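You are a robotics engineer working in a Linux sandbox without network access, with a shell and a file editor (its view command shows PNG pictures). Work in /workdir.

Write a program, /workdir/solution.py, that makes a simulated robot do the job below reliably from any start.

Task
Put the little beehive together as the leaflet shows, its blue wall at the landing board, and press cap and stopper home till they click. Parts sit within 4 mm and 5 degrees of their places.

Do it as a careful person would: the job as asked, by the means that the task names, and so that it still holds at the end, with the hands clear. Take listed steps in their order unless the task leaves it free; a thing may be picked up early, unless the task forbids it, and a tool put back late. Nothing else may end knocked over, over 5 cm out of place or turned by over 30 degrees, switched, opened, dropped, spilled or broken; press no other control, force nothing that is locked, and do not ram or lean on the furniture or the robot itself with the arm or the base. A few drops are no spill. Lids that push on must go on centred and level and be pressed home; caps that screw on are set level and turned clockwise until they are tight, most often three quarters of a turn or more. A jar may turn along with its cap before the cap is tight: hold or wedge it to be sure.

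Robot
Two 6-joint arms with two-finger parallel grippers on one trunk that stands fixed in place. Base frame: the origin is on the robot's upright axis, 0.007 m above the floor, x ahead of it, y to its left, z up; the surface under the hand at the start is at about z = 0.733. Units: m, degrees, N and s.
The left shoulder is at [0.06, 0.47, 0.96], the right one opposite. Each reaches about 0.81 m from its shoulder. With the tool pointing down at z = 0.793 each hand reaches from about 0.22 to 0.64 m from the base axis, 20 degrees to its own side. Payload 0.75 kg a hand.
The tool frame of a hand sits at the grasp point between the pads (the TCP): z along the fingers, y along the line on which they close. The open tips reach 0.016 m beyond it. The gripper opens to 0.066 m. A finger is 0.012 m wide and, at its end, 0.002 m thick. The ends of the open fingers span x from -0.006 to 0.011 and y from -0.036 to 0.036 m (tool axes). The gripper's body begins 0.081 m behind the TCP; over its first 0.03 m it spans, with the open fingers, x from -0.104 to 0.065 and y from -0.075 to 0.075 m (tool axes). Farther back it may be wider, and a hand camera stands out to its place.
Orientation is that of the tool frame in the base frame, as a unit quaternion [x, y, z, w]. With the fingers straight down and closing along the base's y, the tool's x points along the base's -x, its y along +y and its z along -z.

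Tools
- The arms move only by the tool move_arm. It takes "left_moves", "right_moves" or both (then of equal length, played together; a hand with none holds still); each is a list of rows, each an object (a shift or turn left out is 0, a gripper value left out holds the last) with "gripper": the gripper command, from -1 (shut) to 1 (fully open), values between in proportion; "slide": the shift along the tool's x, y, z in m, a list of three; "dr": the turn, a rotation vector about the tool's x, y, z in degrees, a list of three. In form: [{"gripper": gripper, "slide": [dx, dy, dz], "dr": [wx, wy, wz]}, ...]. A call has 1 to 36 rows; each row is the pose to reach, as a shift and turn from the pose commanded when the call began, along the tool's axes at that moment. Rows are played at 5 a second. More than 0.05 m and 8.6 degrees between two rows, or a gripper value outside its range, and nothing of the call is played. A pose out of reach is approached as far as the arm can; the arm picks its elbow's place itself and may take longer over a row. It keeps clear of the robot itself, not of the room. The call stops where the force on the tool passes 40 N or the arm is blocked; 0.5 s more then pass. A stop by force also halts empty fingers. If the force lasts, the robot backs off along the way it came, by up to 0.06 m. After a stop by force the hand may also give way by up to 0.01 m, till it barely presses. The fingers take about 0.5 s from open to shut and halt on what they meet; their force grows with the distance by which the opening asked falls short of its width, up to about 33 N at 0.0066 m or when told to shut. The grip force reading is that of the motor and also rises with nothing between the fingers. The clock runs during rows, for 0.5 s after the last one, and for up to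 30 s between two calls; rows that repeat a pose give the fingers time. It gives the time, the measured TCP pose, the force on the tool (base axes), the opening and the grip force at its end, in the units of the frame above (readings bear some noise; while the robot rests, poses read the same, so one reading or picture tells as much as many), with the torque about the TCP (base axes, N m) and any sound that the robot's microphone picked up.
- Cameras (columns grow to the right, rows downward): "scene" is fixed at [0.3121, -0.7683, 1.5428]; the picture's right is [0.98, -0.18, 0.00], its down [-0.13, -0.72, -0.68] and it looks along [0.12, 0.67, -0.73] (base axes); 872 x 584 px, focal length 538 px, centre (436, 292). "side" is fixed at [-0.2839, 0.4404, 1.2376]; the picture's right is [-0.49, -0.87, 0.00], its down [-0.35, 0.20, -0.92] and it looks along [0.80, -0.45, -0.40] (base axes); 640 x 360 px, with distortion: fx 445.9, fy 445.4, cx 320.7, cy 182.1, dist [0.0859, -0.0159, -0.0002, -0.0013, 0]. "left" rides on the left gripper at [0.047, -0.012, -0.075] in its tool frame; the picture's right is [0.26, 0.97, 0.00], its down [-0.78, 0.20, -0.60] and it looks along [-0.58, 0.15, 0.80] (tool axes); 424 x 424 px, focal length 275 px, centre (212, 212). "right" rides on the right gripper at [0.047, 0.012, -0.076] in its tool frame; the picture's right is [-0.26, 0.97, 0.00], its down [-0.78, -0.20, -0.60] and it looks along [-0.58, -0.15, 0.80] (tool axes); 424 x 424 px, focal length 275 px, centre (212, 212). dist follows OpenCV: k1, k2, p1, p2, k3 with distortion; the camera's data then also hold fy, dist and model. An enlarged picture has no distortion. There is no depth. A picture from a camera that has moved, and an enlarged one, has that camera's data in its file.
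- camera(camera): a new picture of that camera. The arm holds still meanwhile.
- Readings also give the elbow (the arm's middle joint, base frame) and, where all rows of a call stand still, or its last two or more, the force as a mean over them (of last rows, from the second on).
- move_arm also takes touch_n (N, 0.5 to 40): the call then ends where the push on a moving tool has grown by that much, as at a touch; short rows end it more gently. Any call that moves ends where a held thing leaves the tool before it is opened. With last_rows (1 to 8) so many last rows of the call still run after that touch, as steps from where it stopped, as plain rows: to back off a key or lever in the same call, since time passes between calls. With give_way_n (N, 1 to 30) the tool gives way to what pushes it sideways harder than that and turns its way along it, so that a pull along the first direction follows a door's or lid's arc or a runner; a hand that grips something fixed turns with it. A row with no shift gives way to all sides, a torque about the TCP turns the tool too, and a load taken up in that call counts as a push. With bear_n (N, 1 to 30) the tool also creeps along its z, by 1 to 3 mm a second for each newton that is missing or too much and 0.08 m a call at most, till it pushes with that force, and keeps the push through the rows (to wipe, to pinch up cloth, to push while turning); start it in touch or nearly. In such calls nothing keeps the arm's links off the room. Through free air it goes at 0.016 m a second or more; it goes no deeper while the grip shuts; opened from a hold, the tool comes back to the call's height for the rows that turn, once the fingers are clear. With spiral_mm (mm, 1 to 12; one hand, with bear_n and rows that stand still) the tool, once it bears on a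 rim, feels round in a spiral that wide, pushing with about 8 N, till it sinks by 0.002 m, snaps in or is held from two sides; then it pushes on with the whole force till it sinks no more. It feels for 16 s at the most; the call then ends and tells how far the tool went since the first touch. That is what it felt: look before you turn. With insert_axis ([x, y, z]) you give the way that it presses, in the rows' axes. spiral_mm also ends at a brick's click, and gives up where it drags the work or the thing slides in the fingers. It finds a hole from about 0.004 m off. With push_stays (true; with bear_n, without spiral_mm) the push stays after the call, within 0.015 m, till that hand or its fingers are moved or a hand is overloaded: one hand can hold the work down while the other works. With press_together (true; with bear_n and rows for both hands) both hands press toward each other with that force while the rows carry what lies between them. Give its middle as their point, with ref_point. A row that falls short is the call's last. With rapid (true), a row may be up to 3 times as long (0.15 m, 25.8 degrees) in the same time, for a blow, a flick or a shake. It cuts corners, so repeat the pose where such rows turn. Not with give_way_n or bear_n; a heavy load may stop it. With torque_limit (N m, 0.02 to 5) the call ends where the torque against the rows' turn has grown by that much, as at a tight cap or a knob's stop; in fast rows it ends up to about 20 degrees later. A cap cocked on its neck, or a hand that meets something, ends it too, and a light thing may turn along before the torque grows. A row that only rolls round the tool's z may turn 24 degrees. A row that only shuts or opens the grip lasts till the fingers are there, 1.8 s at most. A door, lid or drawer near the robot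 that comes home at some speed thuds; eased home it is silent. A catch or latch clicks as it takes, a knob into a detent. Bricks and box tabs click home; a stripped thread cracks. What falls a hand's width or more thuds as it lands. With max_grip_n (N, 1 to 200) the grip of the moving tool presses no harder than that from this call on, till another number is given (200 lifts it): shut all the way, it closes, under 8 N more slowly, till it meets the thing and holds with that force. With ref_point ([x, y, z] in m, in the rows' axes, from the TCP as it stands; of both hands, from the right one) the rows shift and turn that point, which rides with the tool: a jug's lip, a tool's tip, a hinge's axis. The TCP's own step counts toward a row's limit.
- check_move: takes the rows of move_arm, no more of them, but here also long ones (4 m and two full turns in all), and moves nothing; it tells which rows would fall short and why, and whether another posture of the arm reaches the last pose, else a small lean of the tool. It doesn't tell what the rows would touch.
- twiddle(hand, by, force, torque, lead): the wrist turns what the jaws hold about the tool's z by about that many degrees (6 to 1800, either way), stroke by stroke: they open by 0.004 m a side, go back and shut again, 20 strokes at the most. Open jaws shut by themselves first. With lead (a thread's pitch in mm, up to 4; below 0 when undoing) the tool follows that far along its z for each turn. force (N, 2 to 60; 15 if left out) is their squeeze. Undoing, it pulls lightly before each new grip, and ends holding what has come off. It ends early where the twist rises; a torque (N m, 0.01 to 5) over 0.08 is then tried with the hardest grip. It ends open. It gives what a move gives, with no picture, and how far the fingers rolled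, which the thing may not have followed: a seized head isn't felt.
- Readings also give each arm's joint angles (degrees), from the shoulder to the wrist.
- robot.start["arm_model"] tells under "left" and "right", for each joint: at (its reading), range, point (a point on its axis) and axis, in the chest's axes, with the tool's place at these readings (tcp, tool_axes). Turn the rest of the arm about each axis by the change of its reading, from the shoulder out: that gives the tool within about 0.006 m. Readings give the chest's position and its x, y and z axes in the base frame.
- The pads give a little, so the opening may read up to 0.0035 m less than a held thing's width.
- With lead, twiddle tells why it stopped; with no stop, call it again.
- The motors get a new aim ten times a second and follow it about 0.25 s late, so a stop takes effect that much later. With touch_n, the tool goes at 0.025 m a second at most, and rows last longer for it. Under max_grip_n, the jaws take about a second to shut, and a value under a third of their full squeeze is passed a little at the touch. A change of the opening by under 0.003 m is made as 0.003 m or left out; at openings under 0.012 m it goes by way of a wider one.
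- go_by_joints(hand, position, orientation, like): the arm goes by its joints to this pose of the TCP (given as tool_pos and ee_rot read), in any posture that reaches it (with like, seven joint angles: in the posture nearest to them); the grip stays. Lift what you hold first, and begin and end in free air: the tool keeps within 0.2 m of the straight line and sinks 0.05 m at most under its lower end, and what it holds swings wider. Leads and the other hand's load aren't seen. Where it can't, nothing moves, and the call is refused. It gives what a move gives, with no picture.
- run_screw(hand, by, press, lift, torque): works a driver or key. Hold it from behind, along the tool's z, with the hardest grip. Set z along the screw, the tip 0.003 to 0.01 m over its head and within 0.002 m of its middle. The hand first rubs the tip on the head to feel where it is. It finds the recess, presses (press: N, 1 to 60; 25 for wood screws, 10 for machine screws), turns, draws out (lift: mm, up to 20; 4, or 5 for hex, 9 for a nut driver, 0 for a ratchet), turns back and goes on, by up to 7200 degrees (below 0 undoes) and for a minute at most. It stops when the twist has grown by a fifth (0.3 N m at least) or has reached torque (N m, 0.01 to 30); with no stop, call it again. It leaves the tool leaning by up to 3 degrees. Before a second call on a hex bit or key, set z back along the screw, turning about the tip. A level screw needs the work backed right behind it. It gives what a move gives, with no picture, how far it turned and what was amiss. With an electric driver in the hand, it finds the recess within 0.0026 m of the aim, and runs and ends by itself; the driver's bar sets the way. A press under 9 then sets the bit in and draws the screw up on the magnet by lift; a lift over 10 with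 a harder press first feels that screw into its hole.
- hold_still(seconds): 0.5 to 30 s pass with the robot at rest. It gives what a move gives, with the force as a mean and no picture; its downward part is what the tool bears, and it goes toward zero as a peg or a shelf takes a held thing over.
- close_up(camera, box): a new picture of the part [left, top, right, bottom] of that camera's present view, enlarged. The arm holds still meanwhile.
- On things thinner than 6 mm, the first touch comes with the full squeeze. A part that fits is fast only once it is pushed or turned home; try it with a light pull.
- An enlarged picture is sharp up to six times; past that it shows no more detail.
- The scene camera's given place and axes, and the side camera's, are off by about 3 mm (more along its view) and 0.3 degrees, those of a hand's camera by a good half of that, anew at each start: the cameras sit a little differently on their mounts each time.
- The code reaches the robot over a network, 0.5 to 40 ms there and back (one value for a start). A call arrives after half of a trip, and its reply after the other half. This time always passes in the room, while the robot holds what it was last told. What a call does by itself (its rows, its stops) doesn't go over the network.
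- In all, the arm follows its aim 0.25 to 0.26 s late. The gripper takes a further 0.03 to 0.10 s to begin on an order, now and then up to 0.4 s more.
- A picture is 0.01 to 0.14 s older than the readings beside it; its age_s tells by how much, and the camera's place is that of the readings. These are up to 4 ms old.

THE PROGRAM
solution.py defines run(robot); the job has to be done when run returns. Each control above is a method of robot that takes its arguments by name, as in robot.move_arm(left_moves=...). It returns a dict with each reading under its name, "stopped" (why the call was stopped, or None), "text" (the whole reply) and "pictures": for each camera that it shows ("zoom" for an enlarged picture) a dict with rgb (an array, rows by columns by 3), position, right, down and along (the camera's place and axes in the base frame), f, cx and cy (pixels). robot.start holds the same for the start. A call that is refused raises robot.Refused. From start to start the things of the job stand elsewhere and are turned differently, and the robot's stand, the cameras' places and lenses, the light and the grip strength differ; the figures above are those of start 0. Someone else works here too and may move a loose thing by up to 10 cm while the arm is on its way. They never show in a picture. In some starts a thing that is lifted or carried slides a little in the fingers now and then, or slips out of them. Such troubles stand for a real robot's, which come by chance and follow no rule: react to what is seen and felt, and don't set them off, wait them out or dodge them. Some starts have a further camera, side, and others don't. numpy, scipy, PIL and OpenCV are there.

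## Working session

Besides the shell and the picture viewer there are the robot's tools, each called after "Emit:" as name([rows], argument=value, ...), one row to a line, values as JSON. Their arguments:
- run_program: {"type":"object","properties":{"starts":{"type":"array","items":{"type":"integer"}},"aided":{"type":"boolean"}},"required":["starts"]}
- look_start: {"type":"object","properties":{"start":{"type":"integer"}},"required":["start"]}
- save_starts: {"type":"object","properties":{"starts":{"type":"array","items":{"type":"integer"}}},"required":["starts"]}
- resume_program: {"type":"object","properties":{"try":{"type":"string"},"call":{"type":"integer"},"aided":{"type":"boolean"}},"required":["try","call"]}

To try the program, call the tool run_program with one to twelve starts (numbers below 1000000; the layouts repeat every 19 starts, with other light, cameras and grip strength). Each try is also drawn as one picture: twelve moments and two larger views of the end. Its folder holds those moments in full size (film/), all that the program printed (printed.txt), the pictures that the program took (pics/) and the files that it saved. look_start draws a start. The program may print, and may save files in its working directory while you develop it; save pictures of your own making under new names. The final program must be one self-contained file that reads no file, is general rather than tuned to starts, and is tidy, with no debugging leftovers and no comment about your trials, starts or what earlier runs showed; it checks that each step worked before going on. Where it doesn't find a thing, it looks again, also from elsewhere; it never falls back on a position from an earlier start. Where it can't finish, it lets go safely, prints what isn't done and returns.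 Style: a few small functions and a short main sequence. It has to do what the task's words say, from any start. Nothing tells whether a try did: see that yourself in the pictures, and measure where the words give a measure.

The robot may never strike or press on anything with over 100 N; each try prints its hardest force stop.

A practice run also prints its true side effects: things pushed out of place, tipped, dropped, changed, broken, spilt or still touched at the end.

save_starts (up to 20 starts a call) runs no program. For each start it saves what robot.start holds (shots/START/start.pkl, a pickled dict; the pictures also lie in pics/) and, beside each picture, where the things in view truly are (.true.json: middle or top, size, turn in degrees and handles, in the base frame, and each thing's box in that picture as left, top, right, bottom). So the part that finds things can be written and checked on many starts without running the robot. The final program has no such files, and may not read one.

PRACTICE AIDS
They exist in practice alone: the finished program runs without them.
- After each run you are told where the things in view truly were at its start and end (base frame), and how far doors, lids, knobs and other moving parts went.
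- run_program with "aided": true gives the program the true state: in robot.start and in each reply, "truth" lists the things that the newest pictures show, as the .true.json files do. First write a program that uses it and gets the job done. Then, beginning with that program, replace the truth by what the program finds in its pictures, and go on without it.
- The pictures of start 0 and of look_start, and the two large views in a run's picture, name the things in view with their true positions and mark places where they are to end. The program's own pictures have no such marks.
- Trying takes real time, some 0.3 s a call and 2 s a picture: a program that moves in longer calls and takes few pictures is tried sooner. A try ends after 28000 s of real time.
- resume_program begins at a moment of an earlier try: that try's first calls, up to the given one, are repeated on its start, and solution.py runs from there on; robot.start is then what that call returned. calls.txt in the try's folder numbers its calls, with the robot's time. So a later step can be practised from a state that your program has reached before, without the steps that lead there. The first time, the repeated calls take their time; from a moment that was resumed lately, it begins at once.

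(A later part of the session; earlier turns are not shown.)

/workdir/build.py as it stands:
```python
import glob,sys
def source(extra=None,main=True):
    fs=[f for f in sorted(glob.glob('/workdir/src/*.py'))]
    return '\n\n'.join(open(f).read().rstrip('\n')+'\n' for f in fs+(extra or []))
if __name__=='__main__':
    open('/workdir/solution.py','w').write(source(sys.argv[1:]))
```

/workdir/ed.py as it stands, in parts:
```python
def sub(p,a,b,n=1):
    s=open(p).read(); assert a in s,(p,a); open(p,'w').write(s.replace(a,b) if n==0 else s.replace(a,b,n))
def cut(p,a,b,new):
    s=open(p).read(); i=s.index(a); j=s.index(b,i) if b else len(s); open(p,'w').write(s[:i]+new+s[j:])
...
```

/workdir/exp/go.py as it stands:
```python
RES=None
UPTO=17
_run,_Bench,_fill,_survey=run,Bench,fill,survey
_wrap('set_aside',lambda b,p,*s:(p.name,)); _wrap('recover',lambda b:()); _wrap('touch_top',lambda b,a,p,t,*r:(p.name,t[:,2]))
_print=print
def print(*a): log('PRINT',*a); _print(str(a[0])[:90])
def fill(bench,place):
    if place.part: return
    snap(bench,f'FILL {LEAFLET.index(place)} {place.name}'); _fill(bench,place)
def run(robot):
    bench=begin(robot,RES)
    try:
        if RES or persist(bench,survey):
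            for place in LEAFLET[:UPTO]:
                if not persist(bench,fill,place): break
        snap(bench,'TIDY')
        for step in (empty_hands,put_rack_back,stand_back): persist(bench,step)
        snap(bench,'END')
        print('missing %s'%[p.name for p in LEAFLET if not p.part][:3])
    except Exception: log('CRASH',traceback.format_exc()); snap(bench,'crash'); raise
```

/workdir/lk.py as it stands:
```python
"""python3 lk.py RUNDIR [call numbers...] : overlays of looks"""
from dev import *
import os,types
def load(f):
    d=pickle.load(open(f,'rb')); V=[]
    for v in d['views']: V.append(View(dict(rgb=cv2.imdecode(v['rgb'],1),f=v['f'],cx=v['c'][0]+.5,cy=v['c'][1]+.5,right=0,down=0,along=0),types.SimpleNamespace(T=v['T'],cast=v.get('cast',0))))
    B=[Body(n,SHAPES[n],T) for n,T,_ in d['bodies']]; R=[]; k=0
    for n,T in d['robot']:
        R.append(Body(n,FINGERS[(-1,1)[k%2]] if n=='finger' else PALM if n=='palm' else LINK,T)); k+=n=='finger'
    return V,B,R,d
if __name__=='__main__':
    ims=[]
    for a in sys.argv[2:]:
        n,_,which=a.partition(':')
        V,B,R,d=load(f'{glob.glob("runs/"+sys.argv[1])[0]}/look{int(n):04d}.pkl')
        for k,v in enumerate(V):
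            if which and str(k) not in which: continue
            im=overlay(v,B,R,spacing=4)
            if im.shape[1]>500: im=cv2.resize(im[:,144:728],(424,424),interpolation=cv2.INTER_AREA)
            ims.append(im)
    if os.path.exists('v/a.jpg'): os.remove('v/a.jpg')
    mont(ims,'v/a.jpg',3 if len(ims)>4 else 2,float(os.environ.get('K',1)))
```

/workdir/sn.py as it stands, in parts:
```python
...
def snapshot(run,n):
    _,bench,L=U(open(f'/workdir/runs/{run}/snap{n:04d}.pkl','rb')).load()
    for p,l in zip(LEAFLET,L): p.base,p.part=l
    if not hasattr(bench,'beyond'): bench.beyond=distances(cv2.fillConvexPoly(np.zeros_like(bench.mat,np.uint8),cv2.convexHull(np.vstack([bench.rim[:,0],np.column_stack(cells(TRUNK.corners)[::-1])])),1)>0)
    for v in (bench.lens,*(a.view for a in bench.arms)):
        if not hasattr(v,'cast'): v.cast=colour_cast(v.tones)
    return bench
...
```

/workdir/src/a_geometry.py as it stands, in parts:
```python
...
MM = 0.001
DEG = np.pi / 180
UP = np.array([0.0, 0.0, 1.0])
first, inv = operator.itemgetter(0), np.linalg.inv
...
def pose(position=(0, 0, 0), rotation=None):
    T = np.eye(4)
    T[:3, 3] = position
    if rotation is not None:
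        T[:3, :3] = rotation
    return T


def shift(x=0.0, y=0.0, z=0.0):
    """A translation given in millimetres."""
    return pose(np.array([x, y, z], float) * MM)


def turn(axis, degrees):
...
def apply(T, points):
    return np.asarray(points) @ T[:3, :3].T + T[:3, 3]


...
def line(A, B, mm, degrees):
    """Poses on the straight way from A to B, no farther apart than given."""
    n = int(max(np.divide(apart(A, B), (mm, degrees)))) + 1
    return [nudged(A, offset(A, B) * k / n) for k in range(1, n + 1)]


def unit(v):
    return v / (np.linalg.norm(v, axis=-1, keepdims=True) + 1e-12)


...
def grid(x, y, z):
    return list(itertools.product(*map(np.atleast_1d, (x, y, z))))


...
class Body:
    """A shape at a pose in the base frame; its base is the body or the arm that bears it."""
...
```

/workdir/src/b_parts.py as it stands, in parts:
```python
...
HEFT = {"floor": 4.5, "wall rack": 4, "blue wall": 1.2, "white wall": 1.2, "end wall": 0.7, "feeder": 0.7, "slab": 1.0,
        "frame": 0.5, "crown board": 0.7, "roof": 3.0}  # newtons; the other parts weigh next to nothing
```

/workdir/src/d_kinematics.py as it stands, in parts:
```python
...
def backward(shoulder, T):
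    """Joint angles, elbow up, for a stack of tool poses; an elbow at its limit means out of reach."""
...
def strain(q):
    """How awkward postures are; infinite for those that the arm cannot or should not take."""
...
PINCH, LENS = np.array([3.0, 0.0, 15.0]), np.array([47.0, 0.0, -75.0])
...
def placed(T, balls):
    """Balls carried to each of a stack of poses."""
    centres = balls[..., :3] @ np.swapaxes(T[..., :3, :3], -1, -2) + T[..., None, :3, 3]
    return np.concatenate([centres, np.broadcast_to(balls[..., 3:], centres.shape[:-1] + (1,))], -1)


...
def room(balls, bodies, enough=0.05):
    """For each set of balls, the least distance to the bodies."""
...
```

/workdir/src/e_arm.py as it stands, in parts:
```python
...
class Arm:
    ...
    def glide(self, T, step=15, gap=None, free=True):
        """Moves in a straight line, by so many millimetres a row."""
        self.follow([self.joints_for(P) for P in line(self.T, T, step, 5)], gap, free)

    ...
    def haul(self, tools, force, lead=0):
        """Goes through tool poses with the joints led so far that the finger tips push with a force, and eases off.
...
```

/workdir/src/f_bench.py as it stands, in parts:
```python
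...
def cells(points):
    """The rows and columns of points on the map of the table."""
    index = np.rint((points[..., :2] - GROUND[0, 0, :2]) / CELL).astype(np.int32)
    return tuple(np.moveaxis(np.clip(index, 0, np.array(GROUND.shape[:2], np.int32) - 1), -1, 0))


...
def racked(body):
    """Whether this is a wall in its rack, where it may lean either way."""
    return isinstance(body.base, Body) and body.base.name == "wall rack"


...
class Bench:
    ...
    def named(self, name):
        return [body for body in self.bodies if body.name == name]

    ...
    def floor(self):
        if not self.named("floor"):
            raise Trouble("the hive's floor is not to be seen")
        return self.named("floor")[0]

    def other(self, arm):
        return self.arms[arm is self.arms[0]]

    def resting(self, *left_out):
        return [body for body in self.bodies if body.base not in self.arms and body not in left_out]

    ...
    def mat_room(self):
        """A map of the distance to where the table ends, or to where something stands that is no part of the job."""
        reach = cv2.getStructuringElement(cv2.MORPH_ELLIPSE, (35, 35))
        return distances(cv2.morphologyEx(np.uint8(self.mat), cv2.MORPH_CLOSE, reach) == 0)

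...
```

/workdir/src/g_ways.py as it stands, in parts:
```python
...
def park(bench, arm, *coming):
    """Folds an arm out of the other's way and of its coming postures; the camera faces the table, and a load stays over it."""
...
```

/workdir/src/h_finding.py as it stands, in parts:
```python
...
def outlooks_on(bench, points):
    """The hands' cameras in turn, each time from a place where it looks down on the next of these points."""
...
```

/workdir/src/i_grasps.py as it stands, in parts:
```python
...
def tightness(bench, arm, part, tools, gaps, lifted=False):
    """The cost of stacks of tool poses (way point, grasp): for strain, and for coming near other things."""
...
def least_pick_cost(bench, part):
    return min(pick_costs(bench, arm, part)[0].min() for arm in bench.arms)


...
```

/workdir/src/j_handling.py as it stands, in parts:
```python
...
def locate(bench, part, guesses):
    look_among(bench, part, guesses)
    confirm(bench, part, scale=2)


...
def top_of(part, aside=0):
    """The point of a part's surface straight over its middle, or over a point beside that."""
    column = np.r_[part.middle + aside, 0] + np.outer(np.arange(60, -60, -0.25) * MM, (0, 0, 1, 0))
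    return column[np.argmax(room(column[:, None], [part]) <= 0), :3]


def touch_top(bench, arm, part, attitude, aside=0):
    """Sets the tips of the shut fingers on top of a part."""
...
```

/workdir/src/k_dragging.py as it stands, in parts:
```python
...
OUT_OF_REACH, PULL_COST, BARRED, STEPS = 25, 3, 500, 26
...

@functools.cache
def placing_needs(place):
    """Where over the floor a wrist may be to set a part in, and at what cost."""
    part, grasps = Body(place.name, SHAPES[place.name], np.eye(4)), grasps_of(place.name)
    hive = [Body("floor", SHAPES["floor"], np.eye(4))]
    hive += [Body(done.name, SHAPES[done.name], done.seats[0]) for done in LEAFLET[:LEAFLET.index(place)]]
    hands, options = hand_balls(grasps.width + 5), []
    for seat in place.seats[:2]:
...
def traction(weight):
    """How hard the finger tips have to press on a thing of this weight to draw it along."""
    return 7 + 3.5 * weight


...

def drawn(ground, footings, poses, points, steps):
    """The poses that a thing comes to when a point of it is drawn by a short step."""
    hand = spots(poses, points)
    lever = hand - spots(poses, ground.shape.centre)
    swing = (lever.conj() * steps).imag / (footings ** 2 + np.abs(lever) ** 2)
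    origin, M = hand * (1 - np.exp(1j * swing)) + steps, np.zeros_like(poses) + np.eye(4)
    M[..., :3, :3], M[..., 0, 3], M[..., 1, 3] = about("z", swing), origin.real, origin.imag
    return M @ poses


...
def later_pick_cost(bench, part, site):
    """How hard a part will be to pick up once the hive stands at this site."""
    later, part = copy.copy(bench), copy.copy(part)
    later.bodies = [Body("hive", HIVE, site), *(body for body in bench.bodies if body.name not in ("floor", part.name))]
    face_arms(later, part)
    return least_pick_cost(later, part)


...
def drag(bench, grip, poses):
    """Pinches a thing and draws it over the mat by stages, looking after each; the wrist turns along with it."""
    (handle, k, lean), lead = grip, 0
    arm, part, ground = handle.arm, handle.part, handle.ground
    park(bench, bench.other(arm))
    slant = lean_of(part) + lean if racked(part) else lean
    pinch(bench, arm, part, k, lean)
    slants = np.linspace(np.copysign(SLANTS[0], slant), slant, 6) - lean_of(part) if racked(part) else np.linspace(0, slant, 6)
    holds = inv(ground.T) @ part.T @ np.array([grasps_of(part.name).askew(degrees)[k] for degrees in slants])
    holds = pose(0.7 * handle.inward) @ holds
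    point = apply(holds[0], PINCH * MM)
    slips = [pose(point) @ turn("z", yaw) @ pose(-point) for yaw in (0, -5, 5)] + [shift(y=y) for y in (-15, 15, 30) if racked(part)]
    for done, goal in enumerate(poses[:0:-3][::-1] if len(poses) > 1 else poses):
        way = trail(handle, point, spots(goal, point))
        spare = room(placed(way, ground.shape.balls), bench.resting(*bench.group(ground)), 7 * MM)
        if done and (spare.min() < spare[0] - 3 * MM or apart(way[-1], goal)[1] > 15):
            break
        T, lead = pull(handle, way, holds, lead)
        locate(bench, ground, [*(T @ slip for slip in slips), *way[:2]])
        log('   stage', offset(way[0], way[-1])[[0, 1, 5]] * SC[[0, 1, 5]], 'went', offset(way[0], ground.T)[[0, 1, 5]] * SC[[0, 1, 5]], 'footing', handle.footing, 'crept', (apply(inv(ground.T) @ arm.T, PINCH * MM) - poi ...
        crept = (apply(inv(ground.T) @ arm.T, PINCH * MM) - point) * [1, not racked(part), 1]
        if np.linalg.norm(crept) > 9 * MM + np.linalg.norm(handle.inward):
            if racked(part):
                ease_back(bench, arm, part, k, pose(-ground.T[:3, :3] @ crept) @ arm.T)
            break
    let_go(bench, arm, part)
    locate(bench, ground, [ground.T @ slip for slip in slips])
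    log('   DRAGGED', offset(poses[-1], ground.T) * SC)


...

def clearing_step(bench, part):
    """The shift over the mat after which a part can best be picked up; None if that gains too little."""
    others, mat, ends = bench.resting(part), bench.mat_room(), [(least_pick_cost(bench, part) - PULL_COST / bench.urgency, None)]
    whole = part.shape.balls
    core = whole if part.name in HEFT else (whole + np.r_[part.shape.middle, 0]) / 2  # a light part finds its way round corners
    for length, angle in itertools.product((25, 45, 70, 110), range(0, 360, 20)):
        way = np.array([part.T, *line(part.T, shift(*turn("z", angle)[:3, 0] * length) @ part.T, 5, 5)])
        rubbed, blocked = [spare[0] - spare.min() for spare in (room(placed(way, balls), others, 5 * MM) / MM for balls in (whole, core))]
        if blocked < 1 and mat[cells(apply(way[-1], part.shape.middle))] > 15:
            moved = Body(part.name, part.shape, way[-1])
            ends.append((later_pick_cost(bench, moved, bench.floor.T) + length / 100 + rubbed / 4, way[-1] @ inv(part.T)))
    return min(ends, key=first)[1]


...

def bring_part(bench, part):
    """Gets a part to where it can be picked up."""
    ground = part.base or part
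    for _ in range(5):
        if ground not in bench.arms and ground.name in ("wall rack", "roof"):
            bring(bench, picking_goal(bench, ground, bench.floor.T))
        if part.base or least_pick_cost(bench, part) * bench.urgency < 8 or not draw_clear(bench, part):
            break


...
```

```bash
cd /workdir && export OMP_NUM_THREADS=1 OPENBLAS_NUM_THREADS=1; cat dr.py | head -20; cat > /tmp/e.py <<'E'
from sn import *
bench=b=snapshot('046_start167',445)
part=b.named('yellow slide')[0]
whole = part.shape.balls; core=(whole + np.r_[part.shape.middle, 0]) / 2
others, mat = bench.resting(part), bench.mat_room()
for length, angle in itertools.product((45, 70), (0,10,20,340)):
        way = np.array([part.T, *line(part.T, shift(*turn("z", angle)[:3, 0] * length) @ part.T, 5, 5)])
        print(length,angle,room(placed(way, core), others, 5 * MM) / MM)
for name,P in (('crown board',(210.8,-534,726.6)),('yellow slide',(220,-65,726))):
    part=b.named(name)[0]
    arm=b.arms[1]
    R=np.array([(tilt,yaw,roll) for tilt in range(0,70,10) for yaw in range(0,360,20) for roll in range(0,360,20)])
    tools=np.array([pose(np.array(P)*MM)@turn('z',yaw)@turn('y',180-tilt)@turn('z',roll-yaw)@shift(*-PINCH) for tilt,yaw,roll in R])
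    for arm in b.arms:
        q=backward(arm.shoulder,tools); s=strain(q)
        c=tightness(b,arm,part,tools[None],np.zeros(len(tools)))
        c2=tightness(b,arm,part,np.array([tools,shift(z=30)@tools]),np.zeros(len(tools)))
        c3=tightness(b,arm,part,np.array([tools,tools@shift(z=-30)]),np.zeros(len(tools)))
        print(name,arm.side,np.isfinite(s).sum(),np.isfinite(c).sum(),np.isfinite(c2).sum(),np.isfinite(c3).sum())
        for k in np.argsort(c)[:5]: print('  ',R[k],c[k],c2[k],c3[k],q[k]/DEG)
E
PYTHONPATH=$PYTHONPATH:/workdir python3 /tmp/e.py
```

```text
"""offline drop data"""
from dev import *
import dev,os
G=dev.__dict__
dec=lambda p:{**p,'rgb':cv2.imdecode(p['rgb'],1)}
DROPS=sorted(glob.glob('/workdir/runs/0*/drop*.pkl'),key=lambda f:(f.split('_')[0],int(f.split('start')[1].split('/')[0]),f))
class Rob:
    Refused=KeyError
    def load(s,d):
        s.pic=p=dec(d['pic']); s.K=K=4 if d['side']=='scene' else 2; s.big=cv2.resize(p['rgb'],None,fx=K,fy=K,interpolation=cv2.INTER_CUBIC)
        for t in map(dec,d['tiles']):
            a=p['f']*K/t['f']; M=np.array([[a,0,p['cx']*K-.5-a*(t['cx']-.5)],[0,a,p['cy']*K-.5-a*(t['cy']-.5)]])
            cv2.warpAffine(t['rgb'],M,s.big.shape[1::-1],s.big,cv2.INTER_LINEAR,cv2.BORDER_TRANSPARENT)
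    def camera(s,camera): return dict(pictures={camera:s.pic})
    def close_up(s,camera,box):
        p=s.pic; h,w=p['rgb'].shape[:2]; l,t,r,b=box; z=min(w/(r-l),h/(b-t),1.5*s.K)
        im=cv2.resize(s.big[t*s.K:b*s.K,l*s.K:r*s.K],None,fx=z/s.K,fy=z/s.K,interpolation=cv2.INTER_AREA if z<s.K else cv2.INTER_CUBIC)
        return dict(pictures={'zoom':{**p,'rgb':im,'f':p['f']*z,'cx':(p['cx']-l)*z,'cy':(p['cy']-t)*z}})
class U(pickle.Unpickler):
    def persistent_load(s,k): return ROB if k=='robot' else G[k[6:]] if k.startswith('class ') else {**SHAPES,'TABLE':TABLE}[k]
45 0 [5.  5.  5.  5.  2.4 0.3 0.2 1.6 2.9 4.2 5. ]
45 10 [5.  5.  5.  5.  5.  3.1 4.6 5.  5.  5.  5. ]
45 20 [5. 5. 5. 5. 5. 5. 5. 5. 5. 5. 5.]
45 340 [ 5.   5.   4.8  1.4 -0.2 -4.1 -5.2 -9.3 -9.5 -9.7 -9.9]
70 0 [ 5.   5.   5.   3.7  2.6 -0.4  1.1  2.6  4.1  5.   5.   5.   5.   5.   5. ]
70 10 [5.  5.  5.  5.  4.2 3.7 5.  5.  5.  5.  5.  5.  5.  5.  5. ]
70 20 [ 5.   5.   5.   5.   5.   5.   5.   5.   5.   5.   5.   5.   4.5  1.9 -0.7 -3.1]
70 340 [  5.    5.    4.5   1.4  -0.9  -4.1  -6.2  -9.4  -9.6  -9.8 -10.  -10.2 -10.5 -10.1  -8.2  -4.1]
crown board left 0 0 0 0
   [0 0 0] inf inf inf [-81.5  79.3  11.3   0.   89.3 -81.5]
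   [ 0  0 20] inf inf inf [-81.5  79.3  11.3   0.   89.3 -61.5]
   [ 0  0 40] inf inf inf [-81.6  79.3  11.3   0.   89.3 -41.6]
   [ 0  0 60] inf inf inf [-81.6  79.3  11.3   0.   89.3 -21.6]
   [ 0  0 80] inf inf inf [-81.7  79.3  11.3   0.   89.3  -1.7]
crown board right 1275 43 43 43
   [ 30 220 120] 2.4780907048917875 2.4780907048917875 2.4780907048917875 [  0.1  22.9 143.4 -29.   41.3  66.8]
   [ 30 200 280] 2.5128024130946773 2.51483309003906 2.5134674540853896 [  -6.    23.9  140.1  -18.1   45.  -109.9]
   [ 40 220 120] 2.630739361371202 2.630739361371202 2.630739361371202 [  4.3  29.4 137.6 -28.8  51.1  70.3]
   [ 40 220 320] 2.6486510781668673 2.649708389914478 2.6486510781668673 [  5.4  29.2 138.3 -28.1  50.7 -89.2]
   [ 40 220 140] 2.650865983957065 2.650865983957065 2.650865983957065 [  4.2  29.2 137.7 -28.9  51.1  90.2]
yellow slide left 1202 3 3 3
   [ 10 180 180] 2.9115564526225146 2.9115564526225146 2.9174580907120027 [-70.4  60.8  50.5  -9.9  72.3 112.9]
   [ 10 200 220] 3.8374364525579274 3.8374364525579274 3.8374364525579274 [-70.2  57.6  57.1 -11.   65.7 114.3]
   [ 10 160 140] 4.590153134838893 4.590153134838893 4.590153134838893 [-71.1  64.3  43.5  -7.9  78.7 110.9]
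   [ 60 320   0] inf inf inf [ -88.1   51.    99.   111.3   43.8 -107.5]
   [ 60 320  20] inf inf inf [-88.2  51.1  98.9 111.2  43.8 -87.5]
yellow slide right 1797 22 22 20
   [ 10 180 180] 2.8586755298796755 2.8586755298796755 2.8586755298796755 [  63.4   38.9   95.2   11.5   51.  -124.3]
   [ 30 140 220] 2.921539575498551 2.921539575498551 2.921539575498551 [ 53.2  38.6 103.2  44.2  45.8 -40.4]
   [ 20 140 100] 3.3017514158181642 3.3017514158181642 3.3017514158181642 [  58.1   36.1  103.8   30.8   41.4 -145.5]
   [ 30 140 260] 3.313913636075297 3.313913636075297 3.313913636075297 [ 53.   38.7 103.3  44.2  45.7  -0.8]
   [ 20 120  80] 3.3341135565703577 3.3341135565703577 3.3341135565703577 [  59.3   33.4  109.8   34.7   31.5 -129.7]
```

```bash
cd /workdir && export OMP_NUM_THREADS=1 OPENBLAS_NUM_THREADS=1; cat ed.py; cat > /tmp/p.py <<'E'
from ed import *
s=open(K).read()
a,b=s.index('def clearing_step'),s.index('def bring_part')
s=s[:a]+'''def clearing_steps(bench, part):
    """The shifts over the mat after which a part is much easier to pick up, the best ones first."""
    others, mat, found, whole = bench.resting(part), bench.mat_room(), [], part.shape.balls
    core = whole if part.name in HEFT else (whole + 3 * np.r_[part.shape.middle, 0]) / 4  # a light part finds its way round corners
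    for length, angle in itertools.product((25, 45, 70, 110), range(0, 360, 18)):
        way = np.array([part.T, *line(part.T, shift(*turn("z", angle)[:3, 0] * length) @ part.T, 5, 5)])
        rubbed, blocked = [spare[0] - spare.min() for spare in (room(placed(way, balls), others, 5 * MM) / MM for balls in (whole, core))]
        if blocked < 1 and mat[cells(apply(way[-1], part.shape.middle))] > 15:
            later = later_pick_cost(bench, Body(part.name, part.shape, way[-1]), bench.floor.T)
            found.append((later + length / 100 + rubbed / 4, way[-1] @ inv(part.T)))
    worth = least_pick_cost(bench, part) - PULL_COST / bench.urgency
    return [step for cost, step in sorted(found, key=first)[:10] if cost < worth]


def draw_clear(bench, part):
    """Presses on a flat part that the fingers cannot get round, and draws it toward where they can; tells whether it did."""
    hands = hand_attitudes(range(0, 51, 10), 20) @ shift(*-PINCH)
    for step in clearing_steps(bench, part):
        course = unit(step[:3, 3])
        rim = 1 / np.abs(course @ part.T[:3, :3] / (part.shape.high - part.shape.middle)).max()
        for aside in np.outer((max(part.shape.radius - 0.1, 0), 0.5 * rim, 0.85 * rim), course):
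            tools = pose(top_of(part, aside)) @ hands
            costs = np.array([tightness(bench, arm, part, np.array([tools, step @ tools, shift(z=30) @ tools]), np.zeros(len(tools)))
                              for arm in bench.arms]) + 5 * (1 + tools[:, 2, 2])
            if np.isfinite(costs.min()):
                arm = bench.arms[costs.min(1).argmin()]
                park(bench, bench.other(arm))
                touch_top(bench, arm, part, tools[costs.min(0).argmin(), :3, :3], aside)
                arm.haul([step @ arm.T], traction(HEFT.get(part.name, 0)) * (0.3 * course - UP))
                arm.glide(shift(z=30) @ arm.T)
                locate(bench, part, [*line(part.T, step @ part.T, 12, 5)[::-1], part.T])
                return True
    return False


'''+s[b:]
open(K,'w').write(s)
sub(I,'''@functools.cache
def meeting_poses():
    """Poses of a tool between the shoulders, high over the table."""
    return np.array([pose(position) @ turn("z", yaw) @ turn("y", 180 - tilt) @ turn("z", roll - yaw)
                     for position in grid((0.33, 0.42, 0.5), (-0.1, 0, 0.1), (0.98, 1.08)) for tilt in (0, 22, 45, 68, 90)
                     for yaw in range(0, 360, 30 if tilt else 360) for roll in range(0, 360, 30)])
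''','''def hand_attitudes(tilts, step):
    """Attitudes of a tool that leans from straight down by these angles, to all sides and rolled all round."""
    return np.array([turn("z", yaw) @ turn("y", 180 - tilt) @ turn("z", roll - yaw)
                     for tilt in tilts for yaw in range(0, 360, step if tilt else 360) for roll in range(0, 360, step)])


@functools.cache
def meeting_poses():
    """Poses of a tool between the shoulders, high over the table."""
    attitudes = hand_attitudes((0, 22, 45, 68, 90), 30)
    return np.vstack([pose(position) @ attitudes for position in grid((0.33, 0.42, 0.5), (-0.1, 0, 0.1), (0.98, 1.08))])
''')
E
PYTHONPATH=$PYTHONPATH:/workdir python3 /tmp/p.py; python3 build.py exp/devkit.py exp/go.py; time python3 mock3.py 046_start167 445 2>&1 | tail -30; grep -A3 TOUCH_TOP /tmp/mock3_046_start167/log.txt | head -30
```

```text
def sub(p,a,b,n=1):
    s=open(p).read(); assert a in s,(p,a); open(p,'w').write(s.replace(a,b) if n==0 else s.replace(a,b,n))
def cut(p,a,b,new):
    s=open(p).read(); i=s.index(a); j=s.index(b,i) if b else len(s); open(p,'w').write(s[:i]+new+s[j:])
A,B,C,D,E,F,G,H,I,J,K,L=['src/%s.py'%n for n in 'a_geometry b_parts c_vision d_kinematics e_arm f_bench g_ways h_finding i_grasps j_handling k_dragging l_main'.split()]
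 4:Tppp 5:ppp 6:p 7:p 8:pp 9:pp 10:p 11:p 12:TTTTT! 12:TTTTT! 12:TTTTT! 12:TTTTT! 12:TTTTT! 12:TTTTT! 12:TTTTT! 12:TTTTT! 12:TTTTT! 12:TTTTT! tidy:
the crown board is out of reach
the crown board is out of reach
the crown board is out of reach
the crown board is out of reach
the crown board is out of reach
the crown board is out of reach
the crown board is out of reach
the crown board is out of reach
the crown board is out of reach
the crown board is out of reach
missing ['crown board', 'cage', 'stopper']
[1 4] TOUCH_TOP yellow slide [-0.2  0.  -1. ]
[9 4] look yellow slide 0.50/200 moved [-0.  0.  0.  0. -0.  0.] 5 views all 0.50 cpu 0.0
[11 4] settle right 2 calls miss 1.02 [-0.9 -0.5 -1.2  0.1 -0.1  0. ]
[13 4]    hauled [ 2.1 -0.  -7. ] read [-0.4  0.3 -1.2] gap 0.0 short [-8.8  4.8  4.1  0.3  0.8  0.3]
--
[543 22] TOUCH_TOP crown board [-0.3  0.1 -0.9]
[547 22] look crown board 0.50/200 moved [-0.  0.  0.  0.  0.  0.] 2 views all 0.50 cpu 0.0
[548 22] settle right 1 calls miss 0.69 [ 1.  -0.1  0.2 -0.  -0.2 -0. ]
[550 22]    hauled [ 2.3  1.7 -9.4] read [-0.4  0.3 -1.2] gap 18.3 short [-4.5 -0.7  2.1  0.1  1.1  0.1]
--
[552 23] TOUCH_TOP crown board [-0.3  0.1 -0.9]
[556 23] look crown board 0.50/200 moved [-0.  0.  0.  0.  0.  0.] 2 views all 0.50 cpu 0.0
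[557 23] settle right 1 calls miss 0.38 [-0.1  0.1 -0.5  0.1  0.1 -0. ]
[559 23]    hauled [ 2.3  1.7 -9.4] read [-0.4  0.3 -1.2] gap 18.3 short [-4.8 -0.7  1.9  0.1  1.2  0.1]
--
[561 25] TOUCH_TOP crown board [-0.3  0.1 -0.9]
[565 25] look crown board 0.50/200 moved [-0.  0.  0.  0.  0.  0.] 2 views all 0.50 cpu 0.0
[566 25] settle right 1 calls miss 0.26 [ 0.1  0.1 -0.4  0.   0.  -0. ]
[568 25]    hauled [ 2.3  1.7 -9.4] read [-0.4  0.3 -1.2] gap 18.3 short [-4.9 -0.7  2.   0.1  1.2  0.1]
--
[570 26] TOUCH_TOP crown board [-0.3  0.1 -0.9]
[574 26] look crown board 0.50/200 moved [0. 0. 0. 0. 0. 0.] 2 views all 0.50 cpu 0.0
[575 27] settle right 1 calls miss 0.25 [ 0.2  0.  -0.3  0.   0.  -0. ]
[577 27]    hauled [ 2.3  1.7 -9.4] read [-0.4  0.3 -1.2] gap 18.3 short [-4.9 -0.7  2.   0.1  1.2  0.1]
--
[579 28] TOUCH_TOP crown board [-0.3  0.1 -0.9]
[583 28] look crown board 0.50/200 moved [0. 0. 0. 0. 0. 0.] 2 views all 0.50 cpu 0.0
[584 28] settle right 1 calls miss 0.24 [ 0.2  0.  -0.3  0.   0.  -0. ]
[586 28]    hauled [ 2.3  1.7 -9.4] read [-0.4  0.3 -1.2] gap 18.3 short [-4.9 -0.7  2.   0.1  1.2  0.1]
--
real	1m56.819s
user	1m54.552s
sys	0m1.740s
```

```bash
cd /workdir && awk '{n=substr($1,2)+0} n>=543&&n<=562' /tmp/mock3_046_start167/log.txt | cut -c1-200; grep -n "def fit" -A3 src/c_vision.py; grep -n "^def line" -A8 src/a_geometry.py
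```

```text
[543 22] TOUCH_TOP crown board [-0.3  0.1 -0.9]
[547 22] look crown board 0.50/200 moved [-0.  0.  0.  0.  0.  0.] 2 views all 0.50 cpu 0.0
[548 22] settle right 1 calls miss 0.69 [ 1.  -0.1  0.2 -0.  -0.2 -0. ]
[550 22]    hauled [ 2.3  1.7 -9.4] read [-0.4  0.3 -1.2] gap 18.3 short [-4.5 -0.7  2.1  0.1  1.1  0.1]
[552 22] look crown board 0.00/0 moved [0. 0. 0. 0. 0. 0.] 0 views all 0.00 cpu 0.0
[552 22] look crown board 0.00/0 moved [0. 0. 0. 0. 0. 0.] 0 views all 0.00 cpu 0.0
[552 23] TOUCH_TOP crown board [-0.3  0.1 -0.9]
[556 23] look crown board 0.50/200 moved [-0.  0.  0.  0.  0.  0.] 2 views all 0.50 cpu 0.0
[557 23] settle right 1 calls miss 0.38 [-0.1  0.1 -0.5  0.1  0.1 -0. ]
[559 23]    hauled [ 2.3  1.7 -9.4] read [-0.4  0.3 -1.2] gap 18.3 short [-4.8 -0.7  1.9  0.1  1.2  0.1]
[561 23] look crown board 0.00/0 moved [0. 0. 0. 0. 0. 0.] 0 views all 0.00 cpu 0.0
[561 23] look crown board 0.00/0 moved [0. 0. 0. 0. 0. 0.] 0 views all 0.00 cpu 0.0
[561 25] TOUCH_TOP crown board [-0.3  0.1 -0.9]
206:def fit(views, bodies, plays, others=(), limits=(36, 12, 5), spacing=7):
207-    """Moves the plays till the bodies' edges lie on those in the views.
208-
209-    Gives, for each body, the share of its edge points that the pictures bear out, and their number.
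80:def line(A, B, mm, degrees):
81-    """Poses on the straight way from A to B, no farther apart than given."""
82-    n = int(max(np.divide(apart(A, B), (mm, degrees)))) + 1
83-    return [nudged(A, offset(A, B) * k / n) for k in range(1, n + 1)]
84-
85-
86-def unit(v):
87-    return v / (np.linalg.norm(v, axis=-1, keepdims=True) + 1e-12)
88-
```

```bash
cd /workdir && export OMP_NUM_THREADS=1 OPENBLAS_NUM_THREADS=1; cat > /tmp/p.py <<'E'
from ed import *
cut(K,'def draw_clear','def bring_part','''def press_along(bench, arm, part, attitude, aside, step):
    """Presses on a part beside its middle and draws it over the mat by a step; then looks where it has got to."""
    park(bench, bench.other(arm))
    touch_top(bench, arm, part, attitude, aside)
    arm.haul([step @ arm.T], traction(HEFT.get(part.name, 0)) * (0.3 * unit(step[:3, 3]) - UP))
    guesses = [*(pivots(apply(arm.T, PINCH * MM), (0, -12, 12, -25, 25)) @ step @ part.T), *line(step @ part.T, part.T, 12, 5)]
    part.T = guesses[0]
    arm.glide(shift(z=30) @ arm.T)
    for _ in outlooks_on(bench, [part.middle]):
        locate(bench, part, guesses)


def draw_clear(bench, part):
    """Draws a flat part that the fingers cannot get round toward where they can; tells whether it did."""
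    hands = hand_attitudes(range(0, 51, 10), 20) @ shift(*-PINCH)
    for step in clearing_steps(bench, part):
        course = unit(step[:3, 3])
        rim = 1 / np.abs(course @ part.T[:3, :3] / (part.shape.high - part.shape.middle)).max()
        for aside in np.outer((max(part.shape.radius - 0.1, 0), 0.5 * rim, 0.85 * rim), course):
            tools = pose(top_of(part, aside)) @ hands
            costs = np.array([tightness(bench, arm, part, np.array([tools, step @ tools, shift(z=30) @ tools]), np.zeros(len(tools)))
                              for arm in bench.arms]) + 5 * (1 + tools[:, 2, 2])
            if np.isfinite(costs.min()):
                press_along(bench, bench.arms[costs.min(1).argmin()], part, tools[costs.min(0).argmin(), :3, :3], aside, step)
                return True
    return False


''')
sub(K,'''def drawn(ground''','''def pivots(point, yaws):
    """Turns about the upright through a point."""
    return np.array([pose(point) @ turn("z", yaw) @ pose(-point) for yaw in yaws])


def drawn(ground''')
sub(K,'''    slips = [pose(point) @ turn("z", yaw) @ pose(-point) for yaw in (0, -5, 5)] + [shift(y=y) for y in (-15, 15, 30) if racked(part)]''',
'''    slips = [*pivots(point, (0, -5, 5)), *(shift(y=y) for y in (-15, 15, 30) if racked(part))]''')
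E
PYTHONPATH=$PYTHONPATH:/workdir python3 /tmp/p.py; python3 build.py exp/devkit.py exp/go.py; time python3 mock3.py 046_start167 445 2>&1 | tail -30; ./dq 046_start170 | head -70
```

```text
 4:Tppp 5:ppp 6:p 7:p 8:pp 9:pp 10:p 11:p 12:Tp 13:p 14:pT 15:pT 16:p tidy:
missing []
103 drag plan wall rack merit 15.1 from 276.4 [-95. -94.1 73.4] 7 of 17
103 drag plan floor merit 20.3 from 400.1 [-115.1 -88.7 -50.] 16 of 16
103 PINCH right floor lean 10 at [-101. 63.7 118.1] z [-0.7 0.1 -0.7] 28.0 q [30.5 58.7 41.4 17.4 36.2 -38.3]
115 hauled [-1.5 -2.5 -0.] read [17.2 9.2 0.7] gap 27.7 short [-4.4 5.5 -0.9 -0.1 0.4 0.6]
120 stage [-19.4 -32.6 -12.9] went [-12.3 -35.3 -13.2] footing 0.115 crept [2.4 0.7 1.1]
121 hauled [-2.6 -1.7 -0.] read [14.4 4.4 -0.5] gap 27.7 short [-0.4 2.5 0.5 0.1 0.1 0.1]
126 stage [-29.3 -19.2 -8.2] went [-27.3 -21.4 -7.8] footing 0.115 crept [3.9 0.6 -0.3]
127 hauled [-2.3 -1.7 -0.] read [13.9 4.8 -0.3] gap 27.7 short [-1. 0.9 1. 0.1 -0.2 -0.3]
132 stage [-23.1 -17.2 -9.3] went [-21.7 -19. -8.6] footing 0.115 crept [4.6 1.1 -1.]
133 hauled [-2.3 -1.6 -0.] read [9.9 2.6 -0.4] gap 27.7 short [-1.2 3.6 0.9 -0. -0.2 0.4]
138 stage [-22.8 -15.1 -9.8] went [-20.6 -18.6 -9.9] footing 0.115 crept [5.4 1.6 -1.2]
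139 hauled [-3.3 -0.1 -0.] read [7.2 1.8 -0.5] gap 27.7 short [1.8 -2.9 1.3 -0.1 -0.1 -0.6]
144 stage [-36.8 -1.5 -7.1] went [-39.8 -0. -5.4] footing 0.115 crept [5.7 1.6 -1.5]
150 DRAGGED [-6. -4.8 0.3 0. 0. 5.1]
150 drag plan wall rack merit 13.4 from 277.2 [-114.7 -108.7 80.5] 7 of 19
151 PINCH left end wall lean 38 at [-40. 2.9 92.3] z [0. 0.6 -0.8] 22.0 q [-20.9 63.6 33.2 -3.1 45.3 -85.]
166 hauled [-3.3 -2.9 -1.6] read [17.2 -4.4 0.1] gap 14.0 short [-0.1 -2.5 -5.6 -0.8 -0. 0.7]
173 stage [-17.7 -12. 16.2] went [-12.3 -14. 13.6] footing 0.09 crept [1.6 -3.1 7.]
174 hauled [-3.1 -3.1 -1.5] read [-6.8 14.3 7.8] gap 14.3 short [-7.9 -8. -4. -0.6 0.7 -0.1]
181 stage [-18.8 -14.2 16.9] went [-12.7 -16.6 11.8] footing 0.09 crept [0.2 -2.9 5.9]
189 DRAGGED [6.1 -2.2 -0.2 0. 0. -5.]
189 drag plan wall rack merit 14.5 from 237.2 [-78.3 -68.6 51.4] 8 of 12
189 PINCH left end wall lean 15 at [-42. 1.3 72.3] z [0.5 0.2 -0.8] 16.0 q [-23.1 59.5 45.3 -26.5 44.4 87.]
201 hauled [-3.6 -2.9 -0.8] read [17.6 -4.3 -2.9] gap 10.1 short [3.8 1.5 -0.7 0.7 -1.4 -0.8]
208 stage [-12.6 -7.5 9.1] went [-10.9 -11.5 7.3] footing 0.09 crept [1.4 -5.9 -1.]
209 hauled [-2.9 -3.5 -0.9] read [12.7 -4. -0.4] gap 9.4 short [2.3 2.7 -0.2 0.3 -0.1 0.]
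217 stage [-16.3 -14.4 13.7] went [-22.3 -19.1 12.6] footing 0.09 crept [1.3 -3.6 2.2]
218 hauled [-2.7 -3.8 -0.8] read [-13.8 16.9 6.3] gap 10.1 short [-2.2 1.4 -2.1 0.6 -0.2 -0.1]
226 stage [-14.7 -15.3 12.2] went [-10.7 -20.7 9.5] footing 0.09 crept [1.4 -4.2 2.4]
235 DRAGGED [5. -12.1 0.8 0. 0. -6.3]
235 drag plan wall rack merit 14.3 from 52.0 [-55.2 -43.5 22.4] 6 of 6
235 PINCH left end wall lean 2 at [-42. 0.1 72.] z [0.7 0. -0.7] 10.0 q [-30.7 62.3 43.3 -26.2 33. 49.8]
246 hauled [-4.5 -3.3 -0.2] read [3.8 3.3 -3.4] gap 9.0 short [4.7 5.3 -0.7 -0.1 -0.2 0.6]
254 stage [-31.3 -18.8 11.1] went [-35.4 -24.8 10.4] footing 0.09 crept [1.3 -2.5 2.6]
255 hauled [-3.3 -4.4 -0.4] read [-8.5 14.6 2.7] gap 9.0 short [3.6 6.4 -1.7 0. 0.3 0.9]
263 stage [-19.5 -21.2 9.8] went [-22.4 -27.9 9.2] footing 0.09 crept [1.4 -3.4 2.7]
272 DRAGGED [-2.2 -9.4 -0.4 0. 0. -3.]
286 PRINT stopped in row 7 (left hand): the held thing left the tool; 
364 PRINT the fingers missed the white wall
386 PRINT the fingers missed the white wall
427 PRINT the white wall is not where it was
459 PRINT the white wall is not where it was
469 PRINT the white wall has shifted in the fingers
486 PRINT the white wall has shifted in the fingers
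510 PRINT the white wall has shifted in the fingers
522 PRINT the white wall has shifted in the fingers
530 PRINT the white wall has shifted in the fingers
540 PRINT the white wall has shifted in the fingers
555 PRINT the white wall is not where it was
587 PRINT the white wall is not where it was
599 PRINT the white wall has shifted in the fingers
615 PRINT the white wall is not where it was
631 PRINT the white wall is not where it was
645 PRINT the white wall is not where it was
663 PRINT the white wall is not where it was
676 PRINT the white wall is not where it was
691 PRINT the white wall is not where it was
691 drag plan wall rack merit 55.6 from 109.1 [128.1 118.5 -7.6] 12 of 12
692 PINCH left end wall lean 8 at [-42. 0.6 72.1] z [0.7 0.1 -0.7] 13.0 q [-51.2 65.9 37.1 33.6 37.8 -22.7]
708 PRINT the fingers do not get round the end wall
710 PRINT stopped in row 15 (left hand): the force on the tool passed its limit at 40 N (the readings are from after the stop); 
722 PRINT the white wall has shifted in the fingers
735 PRINT the white wall is not where it was
748 PRINT the white wall is not where it was
759 PRINT the white wall has shifted in the fingers
802 drag plan wall rack merit 89.8 from 105.1 [32.5 13. -9.1] 3 of 3
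802 PINCH right wall rack lean 0 at [-70. -116. 8.] z [0.4 0.6 -0.7] 0.0 q [50.2 54.2 73.8 -63.5 26. 86.2]
824 hauled [4.2 2. -0.] read [-11.5 -14.7 4.5] gap 0.0 short [-5.1 1.5 -2.7 -0.3 0.1 -0.]
834 stage [31.6 12.4 -8.8] went [21.8 18. -9.8] footing 0.09 crept [17.3 -2.4 4.9]
845 DRAGGED [-5.1 8.5 -0.5 0. 0. -2.]
real	0m29.560s
user	0m28.409s
sys	0m0.991s
```

```bash
cd /workdir && export OMP_NUM_THREADS=1 OPENBLAS_NUM_THREADS=1; awk '{n=substr($1,2)+0} n>=268&&n<=470' runs/046_start170/log.txt | sed 's/,\? \?"[a-z]* joints allow[^"]*"//' | grep -v "move_arm \[\]" | sed 's/  */ /g; s/ cpu.*//; s/\(\.[0-9]\)[0-9]\{3,\}/\1/g' | cut -c1-190
```

```text
[269 477] look wall rack 0.41/1803 moved [-0.1 0.1 0.3 0. 0. -0. ] 4 views all 0.43
[272 482] look wall rack 0.42/1863 moved [ 0.1 -0. 0. 0. 0. 0. ] 3 views all 0.44
[272 482] DRAGGED [-2.2 -9.4 -0.4 0. 0. -3. ]
[274 487] look white wall 0.49/451 moved [ 0.1 0.7 0.2 0.2 -0. -0. ] 2 views all 0.42
[274 487] PINCH left white wall lean 3 at [-35. 0.2 95. ] z [ 0.7 0. -0.7] y [0. 1. 0.1] 10.0 q [-33.2 63.9 35. -4.6 36.2 11.3]
[278 490] look white wall 0.42/762 moved [ 0.5 -0.9 -1. -0.1 0.2 -0.1] left [-0.3 -0.5 0.7 -0. 0. 0.2] 3 views all 0.38
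[282 492] look white wall 0.45/770 moved [ 0.5 -0.5 0. 0. -0. 0. ] 3 views all 0.39
[282 492] settle left 0 calls miss 0.56 [ 2.7 -1. -2.5 0.3 -0.2 -0.2]
[283 493] settle left 0 calls miss 0.28 [ 0.2 0.2 -0.3 0.1 -0. 0.2]
[285 496] SEIZE left gap 9.4
[286 498] move_arm ['stopped in row 7 (left hand): the held thing left the tool; the commanded pose is now the measured one']
[286 498] PRINT stopped in row 7 (left hand): the held thing left the tool; the commanded pose is now the measured one
[286 498] RECOVER
[294 505] look floor 0.48/698 moved [ 0.3 0.3 0. 0. 0. -0.1] 4 views all 0.43
[295 506] glance scene 
[301 512] find white wall scene False 0.18 [923. -44.4 747.5] 142 tilt 88
[303 516] glance left [-0.6 0.1 0.1 -0. -0. -0.1]
[308 526] find white wall left False 0.03 [712.8 60. 831.4] 128 tilt 138
[311 533] glance left [-0.5 -0.2 0.3 0.2 -0.1 -0.1]
[315 549] find white wall left False 0.09 [691.2 63.2 806.7] 139 tilt 161
[319 556] glance left [-0.6 -0.4 -0.2 -0.2 0. -0. ]
[324 571] find white wall left False 0.12 [690.9 62.5 806.3] -42 tilt 19
[328 578] glance right [ 0.1 0.6 0.2 0.1 0.1 -0. ]
[332 589] find white wall right False 0.16 [690.1 62.3 804.2] -42 tilt 19
[334 593] glance right [ 0.5 -0. 0. -0. 0.1 -0. ]
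[340 604] find white wall right False 0.14 [690.1 62.3 803.9] -42 tilt 19
[342 609] glance right [-0.1 -0.8 -0.1 0.2 0.1 0. ]
[345 621] find white wall right True 0.33 [691.2 61.8 802.9] -41 tilt 158
[345 621] SNAP FILL 0 white wall call 345 clock 390.8
[349 631] look white wall 0.28/562 moved [-1.8 -1.7 0.8 1.5 -1.9 -1.5] 4 views all 0.45
[350 634] PINCH left white wall lean 0 at [-78. 0. 20.] z [0.7 0. 0.7] y [-0. -1. 0.] 10.0 q [-23.4 55.2 51.6 -39. 42.9 32.1]
[353 637] look white wall 0.20/245 moved [-0.7 1. 0.8 0.1 -0.3 0. ] left [-0.2 -0.2 1.3 0.3 -0.4 -0. ] 2 views all 0.36
[358 640] look white wall 0.26/360 moved [ 0. -0.7 -0.1 0.1 -0.2 0.1] 4 views all 0.41
[358 640] settle left 0 calls miss 0.69 [-0.1 -3. -4.1 0.5 -0.2 -0.5]
[362 642] settle left 3 calls miss 0.87 [ 1.2 -0.1 0.1 -0.2 0.1 0.5]
[364 644] PRINT the fingers missed the white wall
[364 644] RECOVER
[372 651] look floor 0.45/1098 moved [ 0.2 0.1 -0. 0. 0. 0. ] 4 views all 0.43
[372 651] SNAP FILL 0 white wall call 372 clock 431.5
[374 657] look white wall 0.24/375 moved [ 0.2 -0.7 0.1 0.1 0.1 -0.2] 2 views all 0.41
[374 657] PINCH left white wall lean 0 at [-78. 0. 20.] z [0.7 0. 0.7] y [0. 1. 0.] 10.0 q [ -23.8 53.8 54.6 -38.4 41. -147.1]
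[378 662] look white wall 0.28/289 moved [ 0.9 -2.1 -1.8 -5. 3.1 1. ] left [ 0.2 0.3 0.6 0.2 -0.3 -0.1] 2 views all 0.41
[382 664] look white wall 0.36/399 moved [-1.5 0.5 1.8 4.7 -3.1 -1.4] 3 views all 0.42
[382 664] settle left 0 calls miss 0.44 [ 0.4 -2.1 3.1 4.7 -3.2 -1.3]
[384 666] settle left 1 calls miss 0.31 [-0.3 -0.1 0.4 -0.2 0. 0.4]
[386 668] PRINT the fingers missed the white wall
[386 668] RECOVER
[395 678] look floor 0.46/1099 moved [-0.2 -0.8 0. 0. 0. -0. ] 4 views all 0.43
[395 678] SNAP FILL 0 white wall call 395 clock 467.8
[397 683] look white wall 0.24/364 moved [-0.5 0.2 0.6 0.8 -0.3 0.7] 2 views all 0.41
[397 683] PINCH left white wall lean 5 at [-78. -0.4 60. ] z [ 0.7 -0.1 0.7] y [-0. -1. -0.1] 10.0 q [-26.7 55.1 57.6 -33.3 34. 32.5]
[401 687] look white wall 0.21/419 moved [-0.6 -1.1 1.2 -0.7 -1.4 -0.7] left [-0.6 -0.3 0.2 0. -0.2 0.2] 3 views all 0.39
[405 689] look white wall 0.34/417 moved [ 0.8 -0.6 0. 0.7 0.8 -0.2] 3 views all 0.41
[406 690] settle left 1 calls miss 0.39 [-0.6 -1.4 0.2 0.5 -0.4 -0.7]
[407 690] settle left 0 calls miss 0.26 [-0.3 -0.3 -0.2 0.2 -0.3 -0.2]
[408 692] SEIZE left gap 9.4
[412 695] look white wall 0.21/423 moved [ 2.8 -1.4 -1.2 0.5 2.5 -0.5] 3 views all 0.38
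[414 701] PINCH right white wall lean 0 at [ 0. 0. 95.] z [ 0.3 0. -1. ] y [0. 1. 0.] 10.0 q [ 73.4 36.8 90.1 -93.4 61.2 -110.2]
[421 711] look white wall 0.14/777 moved [ 5.2 3.8 1.5 1.1 -1.3 0.8] right [ 0.5 0.3 -0.6 0.1 -0.1 0. ] 5 views all 0.36
[424 715] look white wall 0.16/295 moved [ 3.5 6. 3.9 1.5 -2.3 2. ] 3 views all 0.38
[427 717] look white wall 0.13/535 moved [-4.3 -3.8 -1.4 -1. 1.5 -1.3] 3 views all 0.38
[427 717] PRINT the white wall is not where it was
[427 717] RECOVER
[433 723] look white wall 0.21/257 moved [-7.2 -9. -1.9 -3.5 3.3 -3.6] 4 views all 0.44
[436 725] look white wall 0.15/313 moved [ 1.2 4. -0.7 2.6 -1.4 1.6] 3 views all 0.38
[438 727] look white wall 0.19/142 moved [-5. -6. 0.2 -3. 2.3 -2.3] 2 views all 0.44
[446 738] look floor 0.53/395 moved [ 0.1 0.5 0. 0. 0. -0. ] 5 views all 0.38
[446 738] SNAP FILL 0 white wall call 446 clock 523.5
[447 745] PINCH right white wall lean 0 at [ 0. 0. 95.] z [ 0.3 0. -1. ] y [ 0. -1. 0.] 10.0 q [ 75. 37.4 84.4 -85.9 65. 60.7]
[453 751] look white wall 0.11/810 moved [ 2. 3. -0.1 1.8 -1.4 1.3] 5 views all 0.34
[456 754] look white wall 0.13/362 moved [-1. -1.2 -0.7 -0.3 0.8 -0.8] 3 views all 0.38
[459 757] look white wall 0.11/542 moved [ 7. 4.1 1. 1.4 -3.4 3.1] 3 views all 0.34
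[459 757] PRINT the white wall is not where it was
[459 757] RECOVER
[465 763] look white wall 0.13/125 moved [ -3.6 102.5 68.9 25.2 -39.9 63.3] 4 views all 0.44
[466 764] look white wall 0.18/159 moved [-8. 10.7 -6.7 -3.8 -1.4 8.9] 1 views all 0.18
[469 767] look white wall 0.12/163 moved [-72.6 -9.9 44.4 24.1 -35.7 37.1] 3 views all 0.39
[469 767] PRINT the white wall has shifted in the fingers
[469 767] RECOVER
```

```bash
cd /workdir && export OMP_NUM_THREADS=1 OPENBLAS_NUM_THREADS=1; python3 lk.py 046_start170 282:12 349:0123 
```

```text
(no output)
```

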